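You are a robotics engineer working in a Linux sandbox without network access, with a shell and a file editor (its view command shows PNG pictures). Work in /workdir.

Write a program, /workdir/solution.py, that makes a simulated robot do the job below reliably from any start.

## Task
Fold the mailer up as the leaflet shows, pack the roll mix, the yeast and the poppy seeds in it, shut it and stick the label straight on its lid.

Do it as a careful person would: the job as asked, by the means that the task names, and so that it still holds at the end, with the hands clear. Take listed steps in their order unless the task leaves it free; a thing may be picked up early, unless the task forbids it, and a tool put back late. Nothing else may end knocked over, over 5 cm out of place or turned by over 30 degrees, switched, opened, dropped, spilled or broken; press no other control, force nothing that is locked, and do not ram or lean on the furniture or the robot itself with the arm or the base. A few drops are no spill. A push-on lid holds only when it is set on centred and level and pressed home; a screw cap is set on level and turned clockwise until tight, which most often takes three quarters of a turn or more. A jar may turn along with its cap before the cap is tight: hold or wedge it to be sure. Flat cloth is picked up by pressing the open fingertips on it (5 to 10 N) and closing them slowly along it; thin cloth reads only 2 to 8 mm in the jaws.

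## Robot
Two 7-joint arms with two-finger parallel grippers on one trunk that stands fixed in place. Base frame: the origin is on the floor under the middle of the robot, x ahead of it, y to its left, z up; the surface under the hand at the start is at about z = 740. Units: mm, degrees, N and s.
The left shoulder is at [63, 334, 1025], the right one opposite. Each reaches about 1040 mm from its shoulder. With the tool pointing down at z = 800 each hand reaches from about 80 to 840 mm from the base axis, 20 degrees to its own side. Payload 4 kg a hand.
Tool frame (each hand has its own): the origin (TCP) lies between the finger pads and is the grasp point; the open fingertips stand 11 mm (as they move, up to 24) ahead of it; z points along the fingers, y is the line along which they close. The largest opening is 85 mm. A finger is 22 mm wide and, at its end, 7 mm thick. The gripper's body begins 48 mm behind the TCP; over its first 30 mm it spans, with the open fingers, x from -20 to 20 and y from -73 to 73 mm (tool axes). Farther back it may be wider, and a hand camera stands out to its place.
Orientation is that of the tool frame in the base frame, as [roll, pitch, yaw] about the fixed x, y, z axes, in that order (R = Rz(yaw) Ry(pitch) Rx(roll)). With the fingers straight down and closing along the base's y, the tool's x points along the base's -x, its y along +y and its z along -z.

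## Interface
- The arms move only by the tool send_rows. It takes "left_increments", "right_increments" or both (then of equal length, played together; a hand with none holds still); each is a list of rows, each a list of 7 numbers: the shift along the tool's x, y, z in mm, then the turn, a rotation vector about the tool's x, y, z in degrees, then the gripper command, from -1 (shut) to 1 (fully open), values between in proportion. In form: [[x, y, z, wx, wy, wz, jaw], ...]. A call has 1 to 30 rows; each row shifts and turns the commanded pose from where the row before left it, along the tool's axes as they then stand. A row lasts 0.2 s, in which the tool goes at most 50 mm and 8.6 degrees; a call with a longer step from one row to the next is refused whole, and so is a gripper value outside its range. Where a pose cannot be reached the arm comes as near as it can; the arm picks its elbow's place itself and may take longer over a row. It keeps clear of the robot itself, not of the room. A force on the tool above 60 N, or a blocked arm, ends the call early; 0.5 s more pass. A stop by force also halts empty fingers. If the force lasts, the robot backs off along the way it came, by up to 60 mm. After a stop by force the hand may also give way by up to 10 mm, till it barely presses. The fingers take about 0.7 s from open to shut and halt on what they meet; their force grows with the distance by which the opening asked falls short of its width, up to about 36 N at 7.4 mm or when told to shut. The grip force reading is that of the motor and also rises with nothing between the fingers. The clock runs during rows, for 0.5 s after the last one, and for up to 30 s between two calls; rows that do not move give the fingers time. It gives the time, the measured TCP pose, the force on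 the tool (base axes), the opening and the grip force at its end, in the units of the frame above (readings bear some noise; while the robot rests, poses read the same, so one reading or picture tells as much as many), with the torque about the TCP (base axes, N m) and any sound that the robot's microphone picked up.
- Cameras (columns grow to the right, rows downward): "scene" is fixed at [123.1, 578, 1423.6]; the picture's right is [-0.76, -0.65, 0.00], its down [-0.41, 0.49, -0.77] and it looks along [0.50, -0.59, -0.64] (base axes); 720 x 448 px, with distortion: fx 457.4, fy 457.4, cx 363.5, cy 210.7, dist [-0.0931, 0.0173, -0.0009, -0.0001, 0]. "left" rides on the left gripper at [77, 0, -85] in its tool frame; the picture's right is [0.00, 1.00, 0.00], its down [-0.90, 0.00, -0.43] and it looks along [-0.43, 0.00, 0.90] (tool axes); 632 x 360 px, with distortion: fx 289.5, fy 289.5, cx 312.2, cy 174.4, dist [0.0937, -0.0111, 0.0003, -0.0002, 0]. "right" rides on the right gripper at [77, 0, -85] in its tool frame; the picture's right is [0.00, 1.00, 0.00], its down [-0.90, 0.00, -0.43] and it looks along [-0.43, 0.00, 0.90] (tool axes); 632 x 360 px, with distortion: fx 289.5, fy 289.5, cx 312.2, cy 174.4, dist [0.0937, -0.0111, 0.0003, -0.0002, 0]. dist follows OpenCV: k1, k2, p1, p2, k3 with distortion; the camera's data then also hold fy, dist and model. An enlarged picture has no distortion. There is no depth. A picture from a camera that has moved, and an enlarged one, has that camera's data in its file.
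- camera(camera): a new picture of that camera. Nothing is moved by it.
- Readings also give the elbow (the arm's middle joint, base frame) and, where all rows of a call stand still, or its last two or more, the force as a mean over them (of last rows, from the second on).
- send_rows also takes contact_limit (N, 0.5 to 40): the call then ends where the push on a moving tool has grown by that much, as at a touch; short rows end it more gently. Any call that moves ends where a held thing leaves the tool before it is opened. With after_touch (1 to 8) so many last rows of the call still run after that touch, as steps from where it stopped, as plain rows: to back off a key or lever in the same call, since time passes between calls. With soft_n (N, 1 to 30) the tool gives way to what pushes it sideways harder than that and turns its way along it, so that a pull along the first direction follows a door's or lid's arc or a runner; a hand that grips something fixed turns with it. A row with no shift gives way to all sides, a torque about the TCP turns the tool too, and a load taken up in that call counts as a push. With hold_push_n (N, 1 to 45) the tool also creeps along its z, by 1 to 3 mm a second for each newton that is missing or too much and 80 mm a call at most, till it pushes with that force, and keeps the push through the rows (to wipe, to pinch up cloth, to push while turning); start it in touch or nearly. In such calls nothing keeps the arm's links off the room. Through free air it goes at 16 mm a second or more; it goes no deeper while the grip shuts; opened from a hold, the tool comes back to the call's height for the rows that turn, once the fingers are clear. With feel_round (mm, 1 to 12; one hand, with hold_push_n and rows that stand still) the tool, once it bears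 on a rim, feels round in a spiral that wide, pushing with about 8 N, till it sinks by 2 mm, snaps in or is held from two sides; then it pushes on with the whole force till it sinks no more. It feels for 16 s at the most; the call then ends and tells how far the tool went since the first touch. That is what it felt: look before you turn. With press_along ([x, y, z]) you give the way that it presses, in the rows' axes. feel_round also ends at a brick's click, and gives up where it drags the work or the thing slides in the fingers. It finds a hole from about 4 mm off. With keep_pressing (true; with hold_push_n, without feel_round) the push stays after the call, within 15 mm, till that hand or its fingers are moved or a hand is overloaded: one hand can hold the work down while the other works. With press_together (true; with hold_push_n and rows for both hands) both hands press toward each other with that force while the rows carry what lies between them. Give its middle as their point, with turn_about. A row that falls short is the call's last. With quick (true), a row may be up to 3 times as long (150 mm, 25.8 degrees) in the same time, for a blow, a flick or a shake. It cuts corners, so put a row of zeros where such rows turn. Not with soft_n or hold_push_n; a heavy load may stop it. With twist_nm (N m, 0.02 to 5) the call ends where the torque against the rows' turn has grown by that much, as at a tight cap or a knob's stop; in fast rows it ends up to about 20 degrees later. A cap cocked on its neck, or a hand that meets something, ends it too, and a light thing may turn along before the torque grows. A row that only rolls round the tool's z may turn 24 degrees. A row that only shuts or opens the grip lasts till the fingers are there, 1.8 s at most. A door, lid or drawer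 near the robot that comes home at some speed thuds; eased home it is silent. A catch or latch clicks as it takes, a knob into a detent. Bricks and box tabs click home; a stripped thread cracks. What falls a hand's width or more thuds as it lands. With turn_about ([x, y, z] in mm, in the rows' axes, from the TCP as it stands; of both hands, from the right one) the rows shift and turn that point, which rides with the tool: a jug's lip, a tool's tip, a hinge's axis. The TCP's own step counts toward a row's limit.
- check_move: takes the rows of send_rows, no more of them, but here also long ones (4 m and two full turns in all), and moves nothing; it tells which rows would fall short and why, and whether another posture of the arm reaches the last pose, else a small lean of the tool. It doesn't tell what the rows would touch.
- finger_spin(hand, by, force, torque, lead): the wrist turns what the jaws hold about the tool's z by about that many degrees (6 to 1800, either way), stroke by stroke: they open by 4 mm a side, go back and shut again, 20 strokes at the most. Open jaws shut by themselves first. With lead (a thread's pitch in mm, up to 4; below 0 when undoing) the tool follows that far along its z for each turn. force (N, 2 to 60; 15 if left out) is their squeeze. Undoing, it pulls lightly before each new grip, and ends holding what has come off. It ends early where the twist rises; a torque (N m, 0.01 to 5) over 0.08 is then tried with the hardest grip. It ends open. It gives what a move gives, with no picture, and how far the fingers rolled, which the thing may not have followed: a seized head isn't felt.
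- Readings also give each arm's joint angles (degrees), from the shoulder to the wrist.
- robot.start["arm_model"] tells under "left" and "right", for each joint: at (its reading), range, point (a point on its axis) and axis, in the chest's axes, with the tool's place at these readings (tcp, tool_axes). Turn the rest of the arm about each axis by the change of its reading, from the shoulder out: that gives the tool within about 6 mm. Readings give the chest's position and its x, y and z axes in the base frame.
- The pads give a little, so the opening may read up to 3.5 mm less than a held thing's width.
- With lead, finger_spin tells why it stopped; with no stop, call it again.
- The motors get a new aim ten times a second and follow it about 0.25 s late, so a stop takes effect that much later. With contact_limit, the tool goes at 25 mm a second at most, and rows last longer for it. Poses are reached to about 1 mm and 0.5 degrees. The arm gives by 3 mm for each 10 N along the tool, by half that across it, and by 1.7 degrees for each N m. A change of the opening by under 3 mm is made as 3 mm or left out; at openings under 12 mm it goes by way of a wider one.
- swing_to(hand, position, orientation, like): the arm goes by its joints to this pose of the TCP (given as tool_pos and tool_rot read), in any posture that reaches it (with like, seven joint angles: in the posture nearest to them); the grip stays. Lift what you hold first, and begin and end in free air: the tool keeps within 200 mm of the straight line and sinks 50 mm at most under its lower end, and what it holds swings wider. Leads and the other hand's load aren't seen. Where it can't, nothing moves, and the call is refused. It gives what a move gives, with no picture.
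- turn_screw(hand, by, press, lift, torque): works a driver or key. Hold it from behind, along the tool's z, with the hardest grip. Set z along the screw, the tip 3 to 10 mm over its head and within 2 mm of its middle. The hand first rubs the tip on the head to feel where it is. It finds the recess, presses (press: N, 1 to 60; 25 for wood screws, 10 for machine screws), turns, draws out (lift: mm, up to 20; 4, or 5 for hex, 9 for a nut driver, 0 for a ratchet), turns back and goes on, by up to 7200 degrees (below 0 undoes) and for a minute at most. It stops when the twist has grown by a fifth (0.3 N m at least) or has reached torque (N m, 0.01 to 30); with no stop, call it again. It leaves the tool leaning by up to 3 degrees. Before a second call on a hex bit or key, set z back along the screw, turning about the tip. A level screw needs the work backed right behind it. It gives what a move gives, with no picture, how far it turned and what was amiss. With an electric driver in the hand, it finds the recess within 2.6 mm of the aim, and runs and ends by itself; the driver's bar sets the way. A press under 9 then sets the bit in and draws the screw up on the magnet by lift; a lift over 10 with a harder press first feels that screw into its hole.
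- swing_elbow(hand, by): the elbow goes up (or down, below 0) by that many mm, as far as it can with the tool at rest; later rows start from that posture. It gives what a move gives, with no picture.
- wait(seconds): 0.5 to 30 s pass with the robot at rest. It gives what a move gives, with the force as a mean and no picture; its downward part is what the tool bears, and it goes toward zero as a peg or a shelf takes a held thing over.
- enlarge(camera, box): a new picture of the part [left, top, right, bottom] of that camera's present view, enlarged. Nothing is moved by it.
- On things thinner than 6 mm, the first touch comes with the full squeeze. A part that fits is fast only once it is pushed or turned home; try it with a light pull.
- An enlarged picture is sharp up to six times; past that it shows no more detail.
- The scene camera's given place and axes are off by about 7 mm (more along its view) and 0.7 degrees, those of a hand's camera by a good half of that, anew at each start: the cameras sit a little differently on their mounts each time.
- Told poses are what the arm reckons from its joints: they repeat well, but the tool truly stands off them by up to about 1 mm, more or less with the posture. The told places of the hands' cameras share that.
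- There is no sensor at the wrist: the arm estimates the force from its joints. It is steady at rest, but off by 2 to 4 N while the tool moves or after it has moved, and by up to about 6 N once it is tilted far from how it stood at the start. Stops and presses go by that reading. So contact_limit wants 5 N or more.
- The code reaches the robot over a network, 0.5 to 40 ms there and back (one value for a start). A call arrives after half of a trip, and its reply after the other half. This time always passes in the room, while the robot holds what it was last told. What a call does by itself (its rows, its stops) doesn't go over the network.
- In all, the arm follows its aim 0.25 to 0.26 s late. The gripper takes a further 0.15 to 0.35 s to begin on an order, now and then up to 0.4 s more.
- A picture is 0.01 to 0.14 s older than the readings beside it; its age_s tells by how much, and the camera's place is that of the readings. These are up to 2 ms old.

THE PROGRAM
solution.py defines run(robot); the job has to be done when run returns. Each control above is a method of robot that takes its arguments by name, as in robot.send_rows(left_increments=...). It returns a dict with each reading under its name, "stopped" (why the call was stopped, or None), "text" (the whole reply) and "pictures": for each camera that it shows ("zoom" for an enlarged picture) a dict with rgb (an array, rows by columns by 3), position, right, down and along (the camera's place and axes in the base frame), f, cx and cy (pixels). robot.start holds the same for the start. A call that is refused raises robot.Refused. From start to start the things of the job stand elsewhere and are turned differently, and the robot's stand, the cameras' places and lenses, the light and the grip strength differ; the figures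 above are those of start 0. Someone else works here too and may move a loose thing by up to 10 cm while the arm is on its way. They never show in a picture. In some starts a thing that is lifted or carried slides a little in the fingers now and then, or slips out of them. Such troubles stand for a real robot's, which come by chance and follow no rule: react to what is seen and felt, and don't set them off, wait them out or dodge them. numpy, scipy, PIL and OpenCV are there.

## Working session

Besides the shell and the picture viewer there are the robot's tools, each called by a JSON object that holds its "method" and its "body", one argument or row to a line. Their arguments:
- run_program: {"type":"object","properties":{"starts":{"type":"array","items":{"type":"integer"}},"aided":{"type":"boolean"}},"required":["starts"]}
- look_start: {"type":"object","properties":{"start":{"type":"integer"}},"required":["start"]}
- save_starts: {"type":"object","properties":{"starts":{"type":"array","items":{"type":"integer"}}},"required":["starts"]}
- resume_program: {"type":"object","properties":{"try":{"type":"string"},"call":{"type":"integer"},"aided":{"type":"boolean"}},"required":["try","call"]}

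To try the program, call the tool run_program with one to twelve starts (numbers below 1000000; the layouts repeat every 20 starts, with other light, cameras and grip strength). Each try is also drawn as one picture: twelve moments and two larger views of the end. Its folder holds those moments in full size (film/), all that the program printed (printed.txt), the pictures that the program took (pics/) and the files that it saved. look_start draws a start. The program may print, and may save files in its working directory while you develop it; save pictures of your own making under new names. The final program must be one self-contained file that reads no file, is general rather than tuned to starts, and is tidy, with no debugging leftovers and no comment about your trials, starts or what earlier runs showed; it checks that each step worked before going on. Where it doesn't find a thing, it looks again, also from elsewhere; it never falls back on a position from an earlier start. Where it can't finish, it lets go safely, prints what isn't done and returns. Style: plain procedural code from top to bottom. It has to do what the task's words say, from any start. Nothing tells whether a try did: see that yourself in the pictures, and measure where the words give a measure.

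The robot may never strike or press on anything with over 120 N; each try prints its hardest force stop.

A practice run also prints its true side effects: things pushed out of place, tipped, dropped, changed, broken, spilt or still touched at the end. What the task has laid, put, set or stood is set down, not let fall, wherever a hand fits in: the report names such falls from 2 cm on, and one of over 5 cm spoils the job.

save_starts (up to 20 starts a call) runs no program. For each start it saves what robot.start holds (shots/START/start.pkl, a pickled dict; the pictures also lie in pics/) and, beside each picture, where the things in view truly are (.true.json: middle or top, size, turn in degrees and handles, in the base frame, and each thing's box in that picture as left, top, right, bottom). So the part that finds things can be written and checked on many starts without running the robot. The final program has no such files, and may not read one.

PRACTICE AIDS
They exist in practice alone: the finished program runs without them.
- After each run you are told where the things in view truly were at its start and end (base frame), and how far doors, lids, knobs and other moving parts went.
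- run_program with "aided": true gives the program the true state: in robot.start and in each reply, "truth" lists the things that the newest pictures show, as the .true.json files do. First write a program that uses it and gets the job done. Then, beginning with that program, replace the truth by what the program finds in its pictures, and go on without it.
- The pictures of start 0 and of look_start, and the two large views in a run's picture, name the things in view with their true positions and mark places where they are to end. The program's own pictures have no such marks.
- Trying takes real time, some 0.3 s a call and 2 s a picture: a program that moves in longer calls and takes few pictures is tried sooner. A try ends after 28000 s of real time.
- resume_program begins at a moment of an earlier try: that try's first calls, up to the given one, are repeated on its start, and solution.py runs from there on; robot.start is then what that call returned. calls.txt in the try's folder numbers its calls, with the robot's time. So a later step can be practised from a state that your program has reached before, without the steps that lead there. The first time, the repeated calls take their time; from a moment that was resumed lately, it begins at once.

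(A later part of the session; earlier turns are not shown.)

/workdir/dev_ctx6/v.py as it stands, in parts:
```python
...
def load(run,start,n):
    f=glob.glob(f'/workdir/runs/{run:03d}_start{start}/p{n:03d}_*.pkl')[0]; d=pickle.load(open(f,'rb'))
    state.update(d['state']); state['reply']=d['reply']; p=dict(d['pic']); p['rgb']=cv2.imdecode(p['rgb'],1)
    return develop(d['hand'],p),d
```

```bash
cd /workdir && cat dev/fold.py
```

```text
# ---------------------------------------------------------------- folding

# The ways of holding the mailer down: the place on the hand's side, the hand's lean outward, its opening and its force.
HOLDS = {'blank': ((35, 15, 0), 25, 0, 42), 'back wall': ((35, 100, 0), 25, 0, 40), 'strip': ((190, 0, 0), 8, 85, 40),
         'floor': ((45, 0, 0), 15, 0, 40), 'rim': ((103.3, -16, 56.2), 20, 62, 30)}


def hold_pose(s, name):
    (u, v, z), lean, width, _ = HOLDS[name]
    return at([u * s, v, z + 6 + 11 * sin(lean)], stance(X * s, lean * s, 0), width)


def hold(s, name, newtons=None):
    """Hold the card down with the fingertips of one hand."""
    state['jaw'][s] = HOLDS[name][2]
    move(s, above(hold_pose(s, name), 130))
    check(move(s, hold_pose(s, name), contact_limit=12), 'something is in the way of the hand that is to hold the mailer')
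    press_down(newtons or HOLDS[name][3], s)
    state['hold'] = (s, name)


def release():
    state['hold'] = None
    rise(190, 1, -1)


def take_hold(s, name, newtons=None):
    release()
    park(-s)
    prepare(s, HOLDS[name][2], hold_pose(s, name))
    hold(s, name, newtons)


def set_to_work(s, held_by, width, *poses):
    """Have the other hand hold the mailer, and bring this one over it, turned for the poses to come."""
    if state['hold'] != (-s, held_by):
        take_hold(-s, held_by)
    prepare(s, width, *poses)
    check(np.hypot(*(measured(-s)[0] - hold_pose(-s, held_by)[0])[:2]) < 18, 'the mailer has moved under the hand')


def lift_flap(s, hinge, inward, camera, length, preloads):
    """Raise a flat flap by the friction of a pad on its edge, while the other hand holds the blank, and pinch it upright."""
    hinge, inward = np.asarray(hinge, float), np.asarray(inward, float)

    def pad(out, height, width=85):
        return at(hinge - inward * out + Z * height, stance(camera, *(-2.5 * inward[:2])), width, pad=inward)

    for preload in preloads:
        state['jaw'][s] = 85
        move(s, pad(length + 10, 90), pad(length + 10, 15))
        move(s, pad(length + 8, -1.5), step=8)
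        move(s, pad(length - 4, -1.5), step=4)
        short = (state['aim'][s][0] - measured(s)[0]) @ state['frame'] @ inward - 4
        move_in_frame(-s, -inward * preload * 0.6, step=4)
        move(s, pad(length + short - preload, -1.5), step=4)
        note('preload', preload, f'short {short:.1f}', push(s))  # DEV
        move(s, *[pad(short + (length - preload) * cos(a), (length - preload * 0.6) * sin(a) - 1 + min(a / 5, 3))
                  for a in range(6, 67, 6)], step=8)
        log('flap')  # DEV
        move(s, pad(length + 14, 56), step=15)
        move_in_frame(-s, inward * preload * 0.6, step=4)
        state['jaw'][s] = 60
        move(s, pad(length + 12, 56, 60))
        move(s, pad(length + 12, 10, 60), *[pad(length * cos(a), length * sin(a) - 11, 60) for a in (21, 28, 36, 44, 50)],
             pad(24, 33, 60), step=10)
        log('second')  # DEV
        state['jaw'][s] = 36
        move(s, pad(10, 31, 36), step=6)
        state['jaw'][s] = 0
        stay(0.4)
        move(s, at(hinge + Z * 30, stance(camera)), step=4)
        stay(0.8)
        log(f'pinched {opening(s)}')  # DEV
        if opening(s) > 1.4:
            return
        rise(100, s)
        view(s)
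    raise Failed('a flap does not come up')


def break_creases():
    """Lift the front wall; then, with the back wall held flat, tip the base up by it."""
    def tipped(angle):
        lean = angle / 3
        return at([-28, 59 - 118 * cos(angle) + 30 * sin(lean), 118 * sin(angle) + 30 * cos(lean)], stance(-X, 0, lean))

    set_to_work(-1, 'blank', 85, tipped(0))
    expect(12, {'front': angle_of('front')})
    lift_flap(-1, [-28, -59, 0], Y, -X, 57, (14, 15, 16))
    expect(12, {'front': 50, 'back': 25})
    rise(100, 1)
    hold(1, 'back wall')
    move(-1, *[tipped(a) for a in range(6, 61, 6)], step=14)
    stay(8)
    move(-1, *[tipped(a) for a in range(54, 29, -6)], step=14)
    rise(150, 1)
    move(-1, *[tipped(a) for a in range(24, -1, -6)], step=14)
    hold(1, 'strip')
    set_jaw(-1, 30)
    rise(150, -1)
    view(-1)
    check(angle_of('back') > 12, 'the back wall still lies flat')


def press_over(s, pressing):
    """Press a wall far over and keep it there, making up for the arm's give, until its crease has set."""
    beyond = 0
    for angle in [140, 144, 148, 151, 154] + [155] * 6:
        position, axes = pressing(angle)
        onward = unit(pressing(angle + 1)[0] - position)
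        move(s, (position + onward * beyond, axes), step=5)
        stay(0.4)
        beyond = np.clip(beyond + 0.8 * (position - measured(s)[0]) @ onward, 0, 16)
    log(f'over {beyond:.1f}')  # DEV


def check_wall(wall):
    expect(10, {wall: 90})
    expect(10, {f'{side} {wall} ear': -25 for side in HANDS.values()})
    view(-1)
    check(angle_of(wall) > 72, f'the {wall} wall springs back too far')


def fold_back_wall():
    def behind(angle, r=48, lean=10, u=-30):
        axes, normal = stance(Y, -lean, 0), vec(0, -sin(angle), cos(angle))
        x, y, z = axes.T @ normal
        gap = 1.5 + 11 * abs(x) + 7 * abs(y) + max(0, -z * 28)
        return at(vec(u, 59 + r * cos(angle), 1.5 + r * sin(angle)) - normal * gap, axes)

    def over():
        return [behind(a, 188, 45, -62) for a in range(20, 131, 10)] + [behind(134, 140, 35, -62), behind(136, 90, 20, -45), behind(137)]

    set_to_work(-1, 'strip', 0, behind(20, 188, 45, -110), *over()[::2])
    expect(15, {'back': 70})
    move(-1, above(behind(20, 188, 45, -130), 130), behind(20, 188, 45, -110), *over(), step=25)
    press_over(-1, behind)
    move(-1, *over()[:4:-1], behind(70, 188, 45, -170), step=25)
    park(-1)
    check_wall('back')


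def fold_front_wall():
    axes = stance(-X)

    def face(angle, r=44):
        return at([-28, -59 - r * cos(angle) - 1.5 * sin(angle), 1.5 + r * sin(angle) - 1.5 * cos(angle)], axes, lead=Y)

    set_to_work(-1, 'strip', 0, face(75), face(135))
    expect(15, {'front': 70})
    over = [at([-28, -105, 22], axes, lead=Y)] + [face(a) for a in range(75, 136, 15)]
    move(-1, at([-28, -130, 120], axes), at([-28, -130, 22], axes))
    move(-1, *over, step=12)
    press_over(-1, face)
    move(-1, *over[:0:-1], at([-28, -100, 44], axes), step=12)
    rise(150, -1)
    check_wall('front')


def fold_ears(s):
    """Wipe the two ears of one side round their creases, well past square, since they spring back."""
    def wiper(end, angle, clear=0):
        dodge = np.interp(angle, [40, 100], [0, 1]) * (end > 0)
        axes = stance(vec(s * cos(60 * dodge), -sin(60 * dodge), 0), (30 - 10 * dodge) * s, np.interp(angle, [0, 50], [0, -14]) * (end > 0))
        along, outward = vec(s * cos(angle), -end * sin(angle), 0), vec(s * sin(angle), end * cos(angle), 0)
        x, y, _ = axes.T @ outward
        radius, height = np.interp(angle, [0, 60], [46, 42]), np.interp(angle, [60, 100], [30, 22])
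        return at(vec(95 * s, 60 * end, height) + along * radius + outward * (1.5 + 11 * abs(x) + 8 * abs(y) + clear), axes)

    set_to_work(s, 'strip' if s < 0 else 'floor', 0, wiper(1, -45), wiper(1, 125), wiper(-1, 125))
    leaning = stance(X * s, 30 * s, 0)
    ears = {1: HANDS[s] + ' back ear', -1: HANDS[s] + ' front ear'}
    for end, ear in ears.items():
        expect(20, {ear: 70})
        move(s, at([165 * s, 6 + 119 * end, 160], leaning), at([125 * s, 6 + 119 * end, 30], leaning))
        move(s, *[wiper(end, a) for a in range(-35, 126, 10)], step=10)
        log('ear', HANDS[s])  # DEV
        stay(6)
        move(s, *[wiper(end, a) for a in range(120, 49, -10)], step=14)
        move(s, wiper(end, 40, 10), at([170 * s, 50 * end, 50], leaning), at([180 * s, 50 * end, 160], leaning))
    view(s)
    check(min(angle_of(ear) for ear in ears.values()) > 30, 'an ear still sticks out')
    expect(0, {ear: 70 for ear in ears.values()})


def side_at(s, spread, outer, top, inner):
    expect(spread, {HANDS[s] + ' outer wall': outer, HANDS[s] + ' wall top': top, HANDS[s] + ' inner wall': inner})


def raise_side_wall(s):
    """Lift the side's outer strip, pinch it and draw the whole side upright by it."""
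    expect(12, {HANDS[s] + ' inner wall': 0})
    lift_flap(s, [160 * s, 0, 0], -X * s, -Y, 58.3, (10, 13, 15))
    side_at(s, 10, 5, 5, 35)
    expect(6, {'front': 84, 'back': 84})
    slack = 0
    for a in range(12, 93, 10):
        outward = vec(s * cos(a), 0, sin(a))
        move(s, at(vec(98 * s, 0, 30) + outward * [62, 0, 59] + outward * slack, stance(-Y)), step=12)
        slack = np.clip(slack + 0.7 * (measured(s)[0] - state['aim'][s][0]) @ state['frame'] @ outward, -15, 5)
        note('draw', a, f'{slack:.1f}', push(s), push(-s))  # DEV
    stay(5)
    check(opening(s) > 1.4, 'a side has slipped from the fingers')
    side_at(s, 12, 52, 10, 25)
    state['raised'].add(s)
    state['clicks'] = 0
    set_jaw(s, 30)
    rise(160, s)
    log('raised', HANDS[s])  # DEV


def nudge_walls(s):
    """Push the front wall and the lid upright, so that the ears stand low enough for the side to roll over them."""
    axes = stance(-Y)
    state['jaw'][s] = 0
    move(s, at([65 * s, -105, 160], axes), at([65 * s, -105, 45], axes))
    move(s, at([65 * s, -55, 45], axes, lead=Y), step=10)
    move(s, at([65 * s, -95, 45], axes), at([65 * s, -95, 120], axes), at([60 * s, -10, 255], axes),
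         at([55 * s, 140, 255], stance(-Y, 0, -12)), at([55 * s, 140, 200], axes))
    move(s, at([55 * s, 44, 200], axes, lead=-Y), step=15)
    move(s, at([55 * s, 100, 200], axes), at([55 * s, 100, 255], axes), at([150 * s, 0, 255], axes))
    log('nudged', HANDS[s])  # DEV


def roll_side_wall(s):
    """Roll the inner wall over with one finger while the other one comes down outside the outer wall."""
    axes = stance(-Y)
    state['jaw'][s] = 48
    move(s, at([175 * s, 0, 150], axes, 48, pad=X * s), at([175 * s, 0, 92], axes, 48, pad=X * s))
    move(s, *[at([u * s, 0, z], axes, 48, pad=X * s) for u, z in ((125, 96), (95, 96), (75, 88), (64, 76), (58, 64), (56, 54))], step=10)
    log('roll', HANDS[s])  # DEV
    for gap, height in ((42, 45), (34, 37), (24, 30), (14, 27)):
        state['jaw'][s] = gap
        move(s, at([102 * s, 0, height], axes, gap, pad=-X * s), step=3)
    log(f'gap {opening(s)}', HANDS[s])  # DEV


def click_side_wall(s):
    """Lean the hand along the wall, which the jaws guide, until its palm presses the wall's top and the tabs snap into their slots."""
    axes = stance(-Y, 0, -40)
    move(s, at([95 * s, 30, 22], axes), step=8, angle=6)
    free = force(s)
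    for gap in (9, 8, 9.5, 6.5):
        set_jaw(s, gap)
        for height in (15, 10, 6, 2, -2, -6):
            move(s, at([95 * s, 30, height], axes), step=2.5)
            if (force(s) - free)[2] > (26 if state['clicks'] >= 2 else 36):
                break
        log(f'down {gap} {height} {opening(s)}', HANDS[s])  # DEV
        if state['clicks'] >= 2:
            break
        state['jaw'][s] = 14
        move(s, at([95 * s, 30, 17], axes), step=5)
    state['jaw'][s] = 24
    move(s, at([95 * s, 30, 20], axes), step=5)
    move(s, at([95 * s, 0, 110], stance(-Y, 0, -20)))


def make_room_on_left():
    """Clear the left side's way of packs and draw the mailer to where the left arm can press that side home."""
    release()
    park(1)
    for name in PACKS:
        seek_pack(name)
    room = footprint(SIDE_ROOM, left_side_place(mailer_pose()))
    for name in packs_within(room):
        set_aside(name, room | footprint(present_shape(), mailer_pose(), 20))
    if mailer_pose()[1] > left_side_place(mailer_pose())[1] + 5:
        take_hold(1, 'floor', 12)
        way = left_side_place(mailer_pose()) - mailer_pose()
        shift(1, way * 1.12, step=10)
        set_mailer(*(mailer_pose() + way))
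        release()


def fold_side(s):
    side = HANDS[s]
    set_to_work(s, 'floor', 85, at([220 * s, 0, 0], stance(-Y)), at([98 * s, 0, 89], stance(-Y)), at([95 * s, 30, 12], stance(-Y, 0, -40)))
    if s not in state['raised']:
        raise_side_wall(s)
    if state['clicks'] < 2:
        if s > 0:
            nudge_walls(s)
        side_at(s, 15, 70, 60, 80)
        expect(4, {'front': 89, 'back': 89})
        roll_side_wall(s)
        click_side_wall(s)
    if state['clicks'] < 2:
        view(s)
        check(angle_of(side + ' outer wall') > 82, 'the tabs of a side wall do not snap into their slots')
    side_at(s, 0, 90, 90, 90)
    expect(0, {side + ' front ear': 90, side + ' back ear': 90})
    log('up', HANDS[s])  # DEV
```

```bash
cd /workdir && cat dev/pack.py dev/shut.py
```

```text
# ---------------------------------------------------------------- packing

# Each pack's size, the width that the jaws close on, and where it is laid in the mailer.
PACKS = {'roll mix': ((100, 52, 32), 52, (-25, 2)), 'yeast': ((60, 40, 20), 60, (23, 26)), 'poppy seeds': ((60, 40, 20), 60, (23, -24))}
# The part of the floor that each may take up and still leave room for the next ones, the wings and the tuck flap.
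BERTHS = {'roll mix': ((-85, -54), (13, 64)), 'yeast': ((-85, -1), (85, 64)), 'poppy seeds': ((-85, -54), (85, 64))}
PITCH = 15


def pack_shape(name):
    return box_shape(*PACKS[name][0])


def find_pack(name, pictures, allowed=True):
    return find(pictures, name, pack_shape(name), range(-90, 90, 6), allowed)


def seek_pack(name):
    """Look for a pack where it last lay, then all over the table."""
    places = [state['packs'][name]] + [to_world([u, v, 0]) for u, v in ((-260, 0), (-260, 200), (-440, 200), (-440, 0), (0, 0))]
    for place in places:
        if place is not None:
            place = find_pack(name, [look_down(-1, place)], state['bare'] & (GRID[0] > state['edge']) & around(place, 170))
        if place is not None:
            state['packs'][name] = place
            return place
    raise Failed(f'the {name} is not found')


def pack_corners(name):
    """A pack's plan in the mailer's frame."""
    return (placed(pack_shape(name)[0], state['packs'][name]) - state['origin']) @ state['frame'][:, :2]


def in_tray(name):
    return np.all(abs(pack_corners(name).mean(0)) < [90, 58])


def in_berth(name):
    low, high = BERTHS[name]
    return np.all((pack_corners(name) > low) & (pack_corners(name) < high))


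def pack_grip(name, middle, heading, lift=0):
    """The hand's pose on a pack that lies on the table, with its camera toward a heading."""
    size, width, _ = PACKS[name]
    axes = turn(Z, heading) @ stance(X, PITCH, 0)
    return vec(*middle[:2], state['table'] + size[2] - 12 + lift) - axes @ spot(axes, width), axes


def packing_heading():
    return mailer_pose()[2] - 90


def grip_heading(name, place, route):
    """Of the headings at which the jaws fit a pack, the one that best suits the arm and keeps the camera clear."""
    size, width, _ = PACKS[name]
    home, shape = packing_heading(), present_shape()
    room = clearance(state['bare'] > footprint(shape[shape[..., 2].max(1) > 100], mailer_pose()))

    def worth(heading):
        camera = on_grid(vec(*place[:2], 0) + turn(Z, heading) @ vec(110, 0, 0))
        margin = best_swivel(-1, [pack_grip(name, place, heading)] + route(place, heading))[1]
        return min(margin, 12) + min(sample(room, camera[None, None])[0, 0], 45) / 4 - abs(heading - home) / 40

    return max(home + wrap(place[2] + 90 * (width == size[0]) - home, 180) + vec(-180, 0, 180), key=worth)


def free_place(name, taken):
    """The nearest place for a pack outside an area that has room round it."""
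    place = state['packs'][name]
    room = clearance(state['bare'] > (taken | packs_footprint(15, name) | (GRID[0] < max(state['edge'], 250))))
    worth = 10 * np.minimum(room, np.hypot(*PACKS[name][0][:2]) / 2 + 14) - np.hypot(GRID[0] - place[0], GRID[1] - place[1])
    best = (worth - 3 * np.maximum(np.hypot(GRID[0] - 60, GRID[1] - 330) - 580, 0)).argmax()
    return vec(GRID[0].flat[best], GRID[1].flat[best], place[2])


def draw_clear(name):
    """Draw a pack that the fingers cannot get round away from its neighbours, under a fingertip."""
    place, target = state['packs'][name], free_place(name, footprint(present_shape(), mailer_pose(), 35))
    axes = upright(state['aim'][-1][1])
    top = vec(*place[:2], state['table'] + PACKS[name][0][2]) - axes @ spot(axes), axes
    state['jaw'][-1] = 0
    move(-1, above(top, 120))
    move(-1, above(top, 3), contact_limit=8)
    press_down(8, -1)
    shift(-1, (target - place) * 1.1, step=8)
    state['packs'][name] = target


def reach_pack(name, route):
    """Bring the open fingers down round a pack; returns the hand's heading, or None if the pack is not between them."""
    place = state['packs'][name]
    heading = grip_heading(name, place, route)
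    turn_hand(-1, PACKS[name][1] + (8 if in_tray(name) else 18), pack_grip(name, place, heading), *route(place, heading))
    move(-1, in_reach(-1, pack_grip(name, place, heading, 260)), in_reach(-1, pack_grip(name, place, heading, 75)))
    closer = find_pack(name, [photograph(-1)], around(place, 20))
    if closer is None or abs(wrap(closer[2] - place[2], 180)) > 15:
        return None
    heading += wrap(closer[2] - place[2], 180)
    place = state['packs'][name] = closer
    if not move(-1, pack_grip(name, place, heading, 45), pack_grip(name, place, heading), contact_limit=8):
        if np.hypot(*(seek_pack(name) - place)[:2]) < 10 and not in_tray(name):
            draw_clear(name)
        return None
    picture, along = photograph(-1), turn(Z, heading)[:, 0]
    off = max(range(-48, 49, 3), key=lambda off: agreement([picture], name, placed(pack_shape(name), place + along * off)))
    note('between', off)  # DEV
    return heading if abs(off) <= 6 else None


def carry(name, *poses, **options):
    """Move with a pack in the fingers; if it slips out, note where, and return False."""
    if move(-1, *poses, carrying=True, **options) and opening(-1) > PACKS[name][1] - 1.8:
        return True
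    where('lost', name, 'left', 'scene')  # DEV
    state['packs'][name] = vec(*measured(-1)[0][:2], 0)
    return False


def pick_up(name, route):
    """Pick a pack up and carry it along a route; returns whether it has arrived."""
    heading = reach_pack(name, route)
    if heading is None:
        return False
    place = state['packs'][name]
    set_jaw(-1, PACKS[name][1] - 3)
    note('grip', name, round(heading), opening(-1), state['reply']['left_grip_force'])  # DEV
    return carry(name, pack_grip(name, place, heading, 10), step=5) and carry(name, *route(place, heading), step=30)


def set_down(name, lift):
    """Lower a pack that is so high over the floor until it stands, and let go of it; returns False if it meets something first."""
    start = state['aim'][-1]
    move(-1, above(start, -lift - 1), step=5, contact_limit=6, carrying=True)
    log('laid')  # DEV
    if opening(-1) > PACKS[name][1] - 1.8 and start[0][2] - measured(-1)[0][2] < lift - 14:
        return not carry(name, start, step=15)
    state['packs'][name] = vec(*(start[0] + start[1] @ spot(start[1], PACKS[name][1]))[:2], 0)
    set_jaw(-1, PACKS[name][1] + 6)
    return True


def set_aside(name, taken):
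    """Move a pack to the nearest free place outside an area."""
    def route(place, heading):
        return [pack_grip(name, middle, heading, 40) for middle in (place, free_place(name, taken))]

    for _ in range(5):
        seek_pack(name)
        if name not in packs_within(taken):
            return
        if pick_up(name, route):
            check(set_down(name, 40), f'the {name} cannot be set down')
    raise Failed(f'the {name} cannot be moved out of the way')


def watch_tray():
    """The right hand's camera keeps the tray in view while the left hand packs it."""
    hover(1, (to_world([215, -20, 265]), upright(state['aim'][1][1])))
    if not look(1):
        view(1)
        move(1, (to_world([215, -20, 265]), state['aim'][1][1]))


def put_in(name):
    u, v = PACKS[name][2]

    def route(place, heading):
        """The hand turns well away from the lid's wing, or above the walls if the pack lies in or by the tray."""
        home, lies = packing_heading(), to_mailer(vec(*place[:2], 0))
        if lies[0] > -190 and lies[1] < 70:
            return [pack_grip(name, place, heading, 74), pack_grip(name, to_world([min(lies[0], u), v, 0]), home, 74)]
        aside, beside = to_world([min(lies[0], -290), lies[1], 0]), to_world([-290, v, 0])
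        return [pack_grip(name, place, heading, 40)] + [
            pack_grip(name, aside + (beside - aside) * k, heading + (home - heading) * k, 40) for k in np.linspace(0, 1, 6)]

    for _ in range(8):
        seek_pack(name)
        if in_berth(name):
            return
        if not pick_up(name, route):
            continue
        for _ in range(3):
            watch_tray()
            over = [to_world([min(max(tip(-1)[0], -190), u), v, 0]), to_world([u, v, 0])]
            if not carry(name, *[pack_grip(name, point, packing_heading(), 74) for point in over], step=30) or set_down(name, 71):
                break
        else:
            raise Failed(f'the {name} does not go down into the tray')
    raise Failed(f'the {name} cannot be put into the tray')


def push_roll_mix():
    """Slide the roll mix to the left, with the tray held: far enough for the small packs, but not under the lid's wing."""
    axes = stance(-Y, -8, -PITCH)
    for _ in range(3):
        if pack_corners('roll mix')[:, 0].max() < -15:
            return
        set_to_work(-1, 'rim', 0, at([22, 2, 16], axes))
        move(-1, at([22, 2, 160], axes), at([22, 2, 60], axes))
        check(move(-1, at([22, 2, 16], axes), contact_limit=8), 'there is no room for a finger beside the roll mix')
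        move(-1, at([-6.5, 2, 16], axes), at([6, 2, 16], axes), step=10)
        release()
        state['packs']['roll mix'] = vec(*to_world([-48, 2, 0])[:2], 0)
        watch_tray()
        seek_pack('roll mix')
    raise Failed('the roll mix does not slide aside')


def pack(name):
    release()
    park(-1)
    if state['aim'][1][1][:, 0] @ state['frame'][:, 0] < 0.9:
        turn_hand(1, 62, hold_pose(1, 'rim'))
    watch_tray()
    put_in(name)
    if name == 'roll mix':
        push_roll_mix()
    where('packed', name, 'left')  # DEV


# ---------------------------------------------------------------- shutting

def fold_wing(s):
    """Wipe a wing of the upright lid round its crease and squeeze it against the lid."""
    axes, wing = stance(X * s, 55 * s, 0), HANDS[s] + ' wing'

    def pad(u, v, z=112, width=42):
        return at([u * s, v, z], axes, width, pad=Y, lead=-X * s)

    set_to_work(s, 'rim', 42, pad(126, 78), pad(56, 33))
    expect(20, {wing: 95})
    move(s, pad(190, 78, 180), pad(160, 78))
    move(s, *[pad(87 + 40 * cos(a) + 1.5 * sin(a), 66 - 40 * sin(a) + 1.5 * cos(a)) for a in range(-15, 91, 15)], step=10)
    move(s, pad(75, 28), pad(64, 32.5), pad(56, 33), step=8)
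    state['jaw'][s] = 13
    move(s, pad(56, 47.5, width=13), step=5)
    stay(8)
    log(f'squeezed {opening(s)}', HANDS[s])  # DEV
    set_jaw(s, 42)
    move(s, pad(64, 32.5), pad(75, 28), pad(100, 26), pad(150, 26, 170), step=14)
    move(s, pad(170, 0, 220))
    view(s)
    check(angle_of(wing) > 55, f'the {wing} springs back too far')
    expect(0, {wing: 96})


def fold_tuck():
    """Pinch the tuck flap and bend it forward, but not so far that it loses its spring."""
    def pinch(angle, u=52):
        tuck, lid = angle * 7 / 8, -angle / 8
        return at([u, 59 - 114.7 * sin(lid) - 28 * sin(tuck), 59.7 + 114.7 * cos(lid) + 28 * cos(tuck)],
                  turn(X, tuck) @ stance(X, 78, 0))

    set_to_work(1, 'rim', 36, pinch(0, 130), pinch(0), pinch(84))
    first = np.clip(angle_of('tuck'), 0, 40)
    move(1, above(pinch(first, 160), 40), pinch(first, 130))
    move(1, pinch(first), step=20)
    set_jaw(1, 0)
    log(f'tuck pinched {opening(1)}')  # DEV
    check(opening(1) > 1.4, 'the tuck flap is not between the fingers')
    expect(12, {'tuck': 30})
    move(1, *[pinch(a) for a in np.linspace(first, 84, 12)[1:]], step=10)
    stay(6)
    check(opening(1) > 1.4, 'the tuck flap has slipped from the fingers')
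    move(1, *[pinch(a) for a in range(76, 45, -10)], step=10)
    set_jaw(1, 24)
    move(1, pinch(46, 150), step=20)
    expect(8, {'tuck': 47})
    expect(3, {'lid': 0})
    view(1)


def shut_lid():
    """One finger brings the lid down while the other one pushes the tuck flap in behind the front wall."""
    axes = stance(X, 0, -18)

    def on_lid(angle, out):
        return at([0, 59 - out * sin(angle) + 1.5 * cos(angle), 59.7 + out * cos(angle) + 1.5 * sin(angle)], axes, 76, pad=-Y)

    def front(v, z, width=76):
        return at([0, v, z], axes, width, pad=Y)

    set_to_work(1, 'rim', 76, on_lid(-14, 110), front(-74, 42))
    expect(15, {'lid': 70, 'tuck': 80})
    move(1, at([150, 60, 260], axes), above(on_lid(-14, 110), 90))
    move(1, on_lid(-14, 110), *[on_lid(a, np.interp(a, [0, 30, 72], [110, 100, 88])) for a in range(0, 73, 8)], step=14)
    log('lid down', 'right')  # DEV
    for v in (-98, -78, -68, -58, -48):
        move(1, front(v, 64.5), step=5)
        note('in', v, push(1), measured(1)[0] - state['aim'][1][0])  # DEV
        if (measured(1)[0] - state['aim'][1][0])[2] > 9:
            expect(15, {'lid': 40, 'tuck': 45})
            move(1, front(-98, 64.5), front(-85, 140), step=10)
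            raise Failed('the tuck flap jams')
    log(f'in{v}', 'right')  # DEV
    for width in (68, 60, 50):
        state['jaw'][1] = width
        move(1, front(-48, 64.5, width), step=2)
    log(f'w{width}', 'right')  # DEV
    move(1, front(-72, 64.5, 50), front(-74, 52, 50), step=5)
    move(1, front(-74, 42, 50), step=3)
    log('home', 'right')  # DEV
    stay(8)
    release()
    expect(10, {'lid': 90, 'tuck': 90})
    park(-1)
    view(1)
    log('alone', 'right', snap=True)  # DEV
    check(angle_of('lid') > 76, 'the lid does not stay shut')
    expect(0, {'lid': 90, 'tuck': 90, 'left wing': 90, 'right wing': 90})
```

```bash
cd /workdir && cat dev/label.py dev/colours.py dev/v.py dev/offline.py
```

```text
# ---------------------------------------------------------------- the label

LABEL_SIDE = 95
FEEDER_TOP = 75
# Where the fingertips pinch the label, in its own frame, and where it goes, in the mailer's.
LABEL_CORNER = vec(30, -41, 0)
LABEL_PLACE = vec(22, 2, 61.5)
# How it droops from a pinch at that corner: its middle's shift, its tilt about u and v, and its turn.
DROOP = vec(6, -3, -17, -21, -13, 0.3)


def find_label(pictures, height=FEEDER_TOP, allowed=True):
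    """The place of the label where it lies level at a height; its front is the side toward the robot."""
    return find(pictures, 'label', box_shape(LABEL_SIDE, LABEL_SIDE, height, height - 0.5), range(-135, -45, 5), allowed)


def seek_label():
    for place in [state['feeder']] + [vec(x, y) for x, y in ((500, -250), (680, -250), (680, -430), (500, -430))]:
        if place is not None:
            place = find_label([look_down(1, place)])
        if place is not None:
            state['feeder'] = place
            return place
    raise Failed('the label is not found')


def label_on_lid():
    """The middle of the label on the lid, in the mailer's frame, and its turn; or None."""
    place = find_label([look_down(-1, state['origin'])], LABEL_PLACE[2] - 1, footprint(present_shape(), mailer_pose()))
    return None if place is None else vec(*to_mailer(vec(*place[:2], 0))[:2], wrap(place[2] - mailer_pose()[2], 90))


def label_grip(heading, pitch=6):
    """Tool axes in the label's frame for a level pinch that comes from its front right."""
    z = vec(0, cos(pitch), -sin(pitch))
    return turn(Z, heading) @ np.column_stack([X, np.cross(z, X), z])


def on_feeder(place, heading, back=0, up=0):
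    axes = turn(Z, place[2]) @ label_grip(heading)
    return placed(LABEL_CORNER + Z * (FEEDER_TOP - 1 + up), place) - axes @ (spot(axes) + Z * back), axes


def push_box(s, toward, distance):
    """Push the shut box across the table with the tips of the open fingers."""
    axes, half = stance(-toward, *(-8 * toward[:2])), abs(toward @ vec(99.5, 60.5, 0))

    def pose(gone, height):
        return at(toward * (gone - half) + Z * height, axes, 85, lead=toward)

    park(-s)
    prepare(s, 85, pose(-25, 25), pose(distance, 25))
    move(s, pose(-25, 130), pose(-25, 75))
    check(move(s, pose(-25, 25), contact_limit=10), 'there is no room for the fingers beside the box')
    move(s, pose(distance, 25), step=15)
    move(s, pose(distance - 15, 25), pose(distance - 15, 130))
    set_mailer(*to_world(toward * distance)[:2], mailer_pose()[2])
    view(s)


def make_room_for_label():
    """The level hand needs the box well ahead of the robot and clear of the feeder."""
    goal = vec(560, max(seek_label()[1] + 400, 70))
    for s, toward, axis in ((1, -X, 1), (-1, Y, 0)):
        if state['origin'][axis] < goal[axis] - 10:
            push_box(s, toward, goal[axis] - state['origin'][axis])
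    check(np.all(state['origin'][:2] > goal - 25), 'the box is not where the label can be laid on it')


def take_label():
    """Pinch the label's free corner and peel it off the feeder; returns the hand's heading in the label's frame."""
    place = seek_label()

    def way(heading):
        return [on_feeder(place, heading, 50, 150), on_feeder(place, heading, 50), on_feeder(place, heading),
                at(LABEL_PLACE + LABEL_CORNER, label_grip(heading, 16)), at(LABEL_PLACE + LABEL_CORNER + Z * 100, label_grip(heading))]

    def worth(heading):
        wrist = min((position - 309.5 * axes[:, 2])[0] for position, axes in way(heading))
        return min(best_swivel(1, way(heading))[1], (wrist - 140) / 4, 12) - abs(heading - 65) / 10

    heading = max(range(35, 100, 5), key=worth)
    note('heading', heading, worth(heading))  # DEV
    state['jaw'][1] = 26
    swing(1, *way(heading))
    move(1, on_feeder(place, heading, 50, -4))
    move(1, on_feeder(place, heading), step=10)
    set_jaw(1, 0)
    move(1, on_feeder(place, heading, 0, 90), step=5)
    where('lifted', 'label', 'right', 'scene')  # DEV
    return heading


def hanging_label(corner):
    """How far the label in the right hand hangs from where it should, along u and v and in its turn."""
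    picture, pinch = photograph(-1), tip(1)

    def sheet(values):
        droop = cv2.Rodrigues(np.radians([*(DROOP[3:5] + values[4:]), 0]))[0] @ turn(Z, DROOP[5])
        points = (box_shape(LABEL_SIDE, LABEL_SIDE, 0.2) @ droop.T + DROOP[:3] - corner) @ turn(Z, values[2]).T
        return (points + pinch + values[[0, 1, 3]]) @ state['frame'].T + state['origin']

    guess = max((vec(u, v, twist, 0, 0, 0) for u in (-10, 0, 10) for v in (-10, 0, 10) for twist in range(-30, 31, 6)),
                key=lambda values: agreement([picture], 'label', sheet(values)))
    values, _, matched = fit([picture], 'label', lambda values: [project(picture, sheet(values))], guess, [8, 8, 6, 1, 2, 2], (16, 8, 5, 3))
    note(f'hanging {values} m={matched:.2f}')  # DEV
    check(matched > 0.4, 'the label is not seen in the fingers')
    return values[:3]


def lay_label():
    """Lower the label by its corner till it lies on the lid, tack its middle down and draw the fingers out."""
    def held(u, v, z, pitch=6):
        return at(LABEL_PLACE + corner + [u, v, z], label_grip(heading, pitch))

    watch, tacking = at([-60, 0, 130], stance(X, -55, 0)), stance(X, -20, 0)
    park(1)
    prepare(-1, 0, watch, at(LABEL_PLACE, tacking))
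    if label_on_lid() is not None:
        return
    park(-1)
    corner, heading = LABEL_CORNER, take_label()
    move(-1, above(watch, 100), watch)
    move(1, held(-7, 7, 100), step=15, angle=4)
    for _ in range(3):
        move(1, held(-7, 7, 70), step=6, angle=2)
        stay(1)
        u, v, twist = hanging_label(corner)
        where('hang', 'label', 'left')  # DEV
        if np.hypot(u, v) < 3 and abs(twist) < 1.5:
            break
        corner, heading = corner - turn(Z, -twist) @ vec(u, v, 0), heading - twist
    move(1, *[held(*step) for step in ((-7, 7, 45), (-5, 4, 35, 9), (-3, 2, 25, 12), (-2, 0, 15, 15), (-2, -1, 10, 16))], step=3)
    where('laid', 'label', 'left')  # DEV
    move(-1, at(LABEL_PLACE + Z * 28, tacking), at(LABEL_PLACE + Z * 8, tacking))
    press_down(12, -1)
    set_jaw(1, 16)
    back = -label_grip(heading, 0)[:2, 2]
    move(1, held(*back * 6, 16, 16), held(*back * 40, 16, 16), step=3)
    rise(100, -1)
    park(-1)
    shift(1, Z * 20)
    shift(1, vec(50, 0, 90))
    swing(1, park_pose(1, stance(-Y)))
    check(label_on_lid() is not None, 'the label is not on the lid')


def press_label():
    """Press the label on all over."""
    axes = stance(X)
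    state['jaw'][-1] = 0
    label = label_on_lid()
    check(label is not None, 'the label is not on the lid')
    for u in (0, -32, 32):
        for v in (0, -32, 32):
            point = vec(*label[:2], LABEL_PLACE[2]) + turn(Z, label[2]) @ vec(u, v, 0)
            move(-1, at(point + Z * 12, axes))
            move(-1, at(point - Z * 12, axes), step=3, contact_limit=8)
            stay(0.6)
            rise(75, -1)
    view(-1)
    label = label_on_lid()
    note('label', label)  # DEV
    where('end', 'label', 'left')  # DEV
    log('end', 'left', 'scene', snap=True)  # DEV
    check(label is not None and abs(label[2]) < 5, 'the label is not straight on the lid')
    park(-1)
exec(open('/workdir/dev/v.py').read())
import json,os
SZ={'roll mix':(100,52,16),'yeast':(60,40,10),'poppy seeds':(60,40,10),'label':(95,95,0)}
def patches(p,T):
    out={}
    def take(name,pts):
        if in_camera(p,pts)[...,2].min()<40: return
        px=project(p,pts); ok=sample(p['seen'],px)>.99
        if ok.mean()>.6: out[name]=np.column_stack([sample(p['rgb'],px)[ok],*[sample(p[k],px)[ok] for k in('red','yellow','light')]])
    g=np.dstack(np.meshgrid(np.linspace(-.42,.42,16),np.linspace(-.42,.42,16)))
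    for n,(a,b,h) in SZ.items():
        t=T.get(n)
        if t and t['tilt']<3: take(n,np.dstack([g*[a,b]@turn(Z,t['yaw'])[:2,:2].T+t['centre'][:2],np.full((16,16),t['centre'][2]+h)]))
    t=T.get('mailer')
    if t and not any(abs(x.get('now',0))>3 for x in T.values()):
        take('card',np.dstack([g*[190,200]@turn(Z,t['yaw'])[:2,:2].T+t['centre'][:2],np.full((16,16),743.)]))
    return out
D=[]
for d in sorted(glob.glob('/workdir/shots/*')):
    n=int(d.split('/')[-1]); reset()
    for p in startpics(n):
        T={t['name']:t for t in json.load(open(f"{d}/pics/000_{HANDS[p['hand']]}.true.json"))['things']}
        D.append((n,'start',p['hand'],patches(p,T)))
for d in sorted(glob.glob('/workdir/runs/05[46]_start*')):
    r,s=int(d.split('/')[-1][:3]),int(d.split('start')[-1])
    for f in sorted(glob.glob(d+'/p0*.pkl')):
        n=int(f.split('/')[-1][1:4]); st=f.split('/')[-1][5:7]
        if st in('00','01','08','10','11','12','18','19'):
            p,x=load(r,s,n); D.append((s,n,p['hand'],patches(p,x['truth'])))
pickle.dump(D,open('/tmp/colours.pkl','wb'))
exec(open('/workdir/dev/offline.py').read())
for f in 'place fold pack shut label'.split(): exec(open(f'/workdir/dev/{f}.py').read())
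def note(*a): print(*a)
def load(run,start,n):
    f=glob.glob(f'/workdir/runs/{run:03d}_start{start}/p{n:03d}_*.pkl')[0]; d=pickle.load(open(f,'rb'))
    state.update(d['state']); state['reply']=d['reply']; p=dict(d['pic']); p['rgb']=cv2.imdecode(p['rgb'],1)
    return develop(d['hand'],p),d
import pickle,glob,time,sys
exec(open('/workdir/dev/core.py').read()); exec(open('/workdir/dev/see.py').read()); exec(open('/workdir/dev/layouts.py').read())
np.set_printoptions(suppress=True,precision=1,linewidth=200)
def reset():
    state.update(table=740.,mount={s:np.zeros(6) for s in HANDS},card={s:vec(.22,.36) for s in HANDS})
def fake(poses,jaws):
    r={}
    for s,n in HANDS.items():
        r[n+'_tool_pos']=poses[s][0]; r[n+'_tool_rot']=Rotation.from_matrix(poses[s][1]).as_euler('xyz',degrees=True); r[n+'_gripper_width']=jaws[s]
    state['reply']=r
def survey052(n):
    V=pickle.load(open(f'/workdir/runs/052_start{n}/views.pkl','rb')); out=[]
    for i in range(0,6,2):
        fake({v[1]:v[4] for v in V[i:i+2]},{1:85,-1:85}); out+=[develop(v[1],v[2]) for v in V[i:i+2]]
    return out
def startpics(n):
    S=pickle.load(open(f'/workdir/shots/{n}/start.pkl','rb')); state['reply']=S
    return [develop(s,S['pictures'][h]) for s,h in HANDS.items()]
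def overlay(p,solids,thing=None,k=1):
    im=p['rgb'].copy() if thing is None else np.dstack([likeness(p,thing)*255]*3)*.6+p['rgb']*.4
    im=im*(.5+.5*p['seen'][...,None]); im=cv2.resize(np.clip(im,0,255).astype('u1'),None,fx=k,fy=k,interpolation=cv2.INTER_CUBIC)
    if solids is not None:
        m=draw((project(p,solids)+.5)*k-.5,im.shape[:2]); im[(m>0)&(cv2.erode(m,np.ones((3,3)))==0)]=(0,255,0)
    return im
def show(ims,cols,w=None):
    if w: ims=[cv2.resize(i,(w,int(w*i.shape[0]/i.shape[1])),interpolation=cv2.INTER_AREA) for i in ims]
    while len(ims)%cols: ims.append(ims[0]*0)
    cv2.imwrite('/tmp/a.png',np.vstack([np.hstack(ims[i:i+cols]) for i in range(0,len(ims),cols)])[...,::-1])
```

```bash
cd /workdir && sed -n 1,22p dev/see.py >/dev/null; grep -n "def hand_shape" -A14 dev/core.py dev/see.py | head -40; cat > /tmp/c.py <<'E'
exec(open('/workdir/dev/v.py').read())
D=pickle.load(open('/tmp/colours.pkl','rb'))
for n in ('roll mix','yeast','poppy seeds','label','card'):
    A=np.array([np.median(d[3][n],0) for d in D if n in d[3]])
    print(n,len(A))
    np.set_printoptions(precision=2,suppress=True,linewidth=200)
    print(np.percentile(A,[0,2,10,50,90,98,100],axis=0))
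E
python3 /tmp/c.py
```

```text
dev/see.py:61:def hand_shape(s, whole):
dev/see.py-62-    """Blocks that enclose a hand's fingers and knuckles and, for the whole hand, its camera and the forearm."""
dev/see.py-63-    position, axes = measured(s)
dev/see.py-64-    gap = max(opening(s), 0) / 2
dev/see.py-65-    ahead = tip_length(2 * gap)
dev/see.py-66-    blocks = [slab(rectangle(-13, 13, k * (gap - 2), k * (gap + 15)), ahead - 42, ahead + 2) for k in (1, -1)]
dev/see.py-67-    blocks += [slab(rectangle(-20, 20, k * (gap - 8), k * (gap + 45)), -60, ahead - 36) for k in (1, -1)]
dev/see.py-68-    if whole:
dev/see.py-69-        blocks += [slab(rectangle(-50, 100, -50, 50), -175, -80), slab(rectangle(-45, 45, -65, 65), -100, -45),
dev/see.py-70-                   slab(rectangle(-50, 50, -50, 50), -240, -175)]
dev/see.py-71-    return np.array(blocks) @ axes.T + position
dev/see.py-72-
dev/see.py-73-
dev/see.py-74-# ---------------------------------------------------------------- pictures
dev/see.py-75-
roll mix 450
[[160.47 125.08  81.5   -0.04   0.     4.85]
 [178.39 150.37 108.98   0.     0.01   5.03]
 [205.06 182.94 157.91   0.01   0.03   5.22]
 [240.36 227.2  203.93   0.05   0.11   5.44]
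 [253.89 251.89 241.6    0.11   0.16   5.53]
 [254.43 253.89 249.75   0.24   0.39   5.55]
 [254.55 254.33 254.04   0.3    0.44   5.55]]
yeast 389
[[140.68 109.52  42.15   0.     0.28   4.72]
 [179.5  138.8   47.76   0.01   0.33   4.94]
 [202.89 159.09  59.77   0.02   0.43   5.08]
 [240.31 201.99  94.16   0.15   0.78   5.31]
 [252.4  246.81 150.07   0.25   0.98   5.51]
 [254.05 253.17 178.45   0.27   1.06   5.54]
 [254.22 253.76 190.4    0.32   1.1    5.55]]
poppy seeds 398
[[ 73.75  84.9   66.29  -0.27  -0.3    4.5 ]
 [ 78.56  98.24  99.72  -0.23  -0.28   4.63]
 [ 88.93 106.87 129.62  -0.21  -0.25   4.71]
 [113.   133.34 164.07  -0.17  -0.2    4.92]
 [145.48 165.88 199.33  -0.11  -0.15   5.13]
 [203.92 175.05 214.18   0.25   0.4    5.18]
 [239.29 183.43 221.61   0.3    0.44   5.23]]
label 172
[[164.55 154.51 139.83  -0.04  -0.04   5.04]
 [189.52 179.71 161.65  -0.01  -0.01   5.2 ]
 [211.32 199.79 187.13  -0.     0.     5.3 ]
 [237.45 234.89 227.44   0.01   0.03   5.46]
 [252.57 251.7  249.78   0.05   0.09   5.53]
 [253.57 253.29 252.32   0.08   0.1    5.54]
 [253.83 253.51 253.46   0.11   0.14   5.54]]
card 174
[[136.5  111.31  78.86   0.08   0.24   4.74]
 [159.1  128.14  88.37   0.17   0.28   4.88]
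 [174.96 138.82  96.54   0.19   0.3    4.95]
 [204.9  164.25 116.31   0.22   0.34   5.12]
 [237.14 190.87 135.05   0.26   0.39   5.27]
 [249.99 201.56 144.34   0.31   0.41   5.32]
 [254.23 210.84 159.76   0.31   0.41   5.37]]
```

```bash
cd /workdir && cat > /tmp/c.py <<'E'
exec(open('/workdir/dev/v.py').read())
D=pickle.load(open('/tmp/colours.pkl','rb'))
np.set_printoptions(precision=2,suppress=True,linewidth=200)
A=np.array([np.median(d[3]['poppy seeds'],0) for d in D if 'poppy seeds' in d[3]]); print(np.sort(A[:,3]+A[:,4])[-40:])
for n in ('roll mix','label'):
    A=np.array([np.median(d[3][n],0) for d in D if n in d[3]]); print(np.sort(A[:,3]+A[:,4])[:20])
A=np.array([np.median(d[3]['card'],0) for d in D if 'card' in d[3]]); print(A[np.argsort(A[:,3])[:6]])
A=np.array([np.median(d[3]['yeast'],0) for d in D if 'yeast' in d[3]]); print(A[np.argsort(A[:,4]-A[:,3])[:16]])
E
python3 /tmp/c.py
```

```text
[-0.26 -0.25 -0.25 -0.25 -0.25 -0.25 -0.24 -0.24 -0.24 -0.23 -0.23 -0.22 -0.22 -0.21 -0.19 -0.19 -0.19 -0.18 -0.17  0.58  0.58  0.58  0.59  0.59  0.6   0.61  0.62  0.63  0.64  0.64  0.64  0.64  0.66
  0.66  0.66  0.67  0.67  0.69  0.69  0.75]
[-0.03  0.    0.01  0.01  0.01  0.02  0.02  0.02  0.02  0.02  0.02  0.02  0.02  0.02  0.02  0.02  0.03  0.03  0.03  0.03]
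[-0.06 -0.03 -0.03 -0.03 -0.02 -0.01 -0.01 -0.   -0.   -0.   -0.   -0.    0.    0.    0.    0.    0.    0.    0.    0.  ]
[[222.34 205.58 159.76   0.08   0.25   5.34]
 [186.83 164.19 121.93   0.13   0.29   5.12]
 [197.55 170.39 125.37   0.15   0.3    5.16]
 [225.09 190.09 140.59   0.17   0.3    5.26]
 [205.6  173.19 128.76   0.17   0.29   5.17]
 [192.44 161.5  119.2    0.17   0.3    5.1 ]]
[[185.29 143.39  98.42   0.25   0.36   4.99]
 [216.14 165.47 112.08   0.26   0.38   5.13]
 [176.25 139.91  97.03   0.23   0.36   4.96]
 [164.91 125.46  82.59   0.27   0.41   4.86]
 [182.1  144.86  99.6    0.22   0.36   5.  ]
 [189.5  149.98 102.46   0.23   0.37   5.03]
 [240.93 185.31 122.36   0.26   0.41   5.24]
 [224.69 174.46 116.6    0.25   0.4    5.18]
 [220.13 169.77 112.49   0.26   0.4    5.15]
 [195.54 152.67 101.75   0.24   0.4    5.05]
 [208.05 161.21 105.93   0.25   0.41   5.1 ]
 [220.29 168.96 108.24   0.26   0.43   5.15]
 [254.15 253.64 190.4    0.01   0.28   5.54]
 [254.22 253.76 187.4    0.     0.29   5.54]
 [253.98 253.71 184.42   0.01   0.31   5.54]
 [253.99 253.37 184.94   0.01   0.31   5.54]]
```

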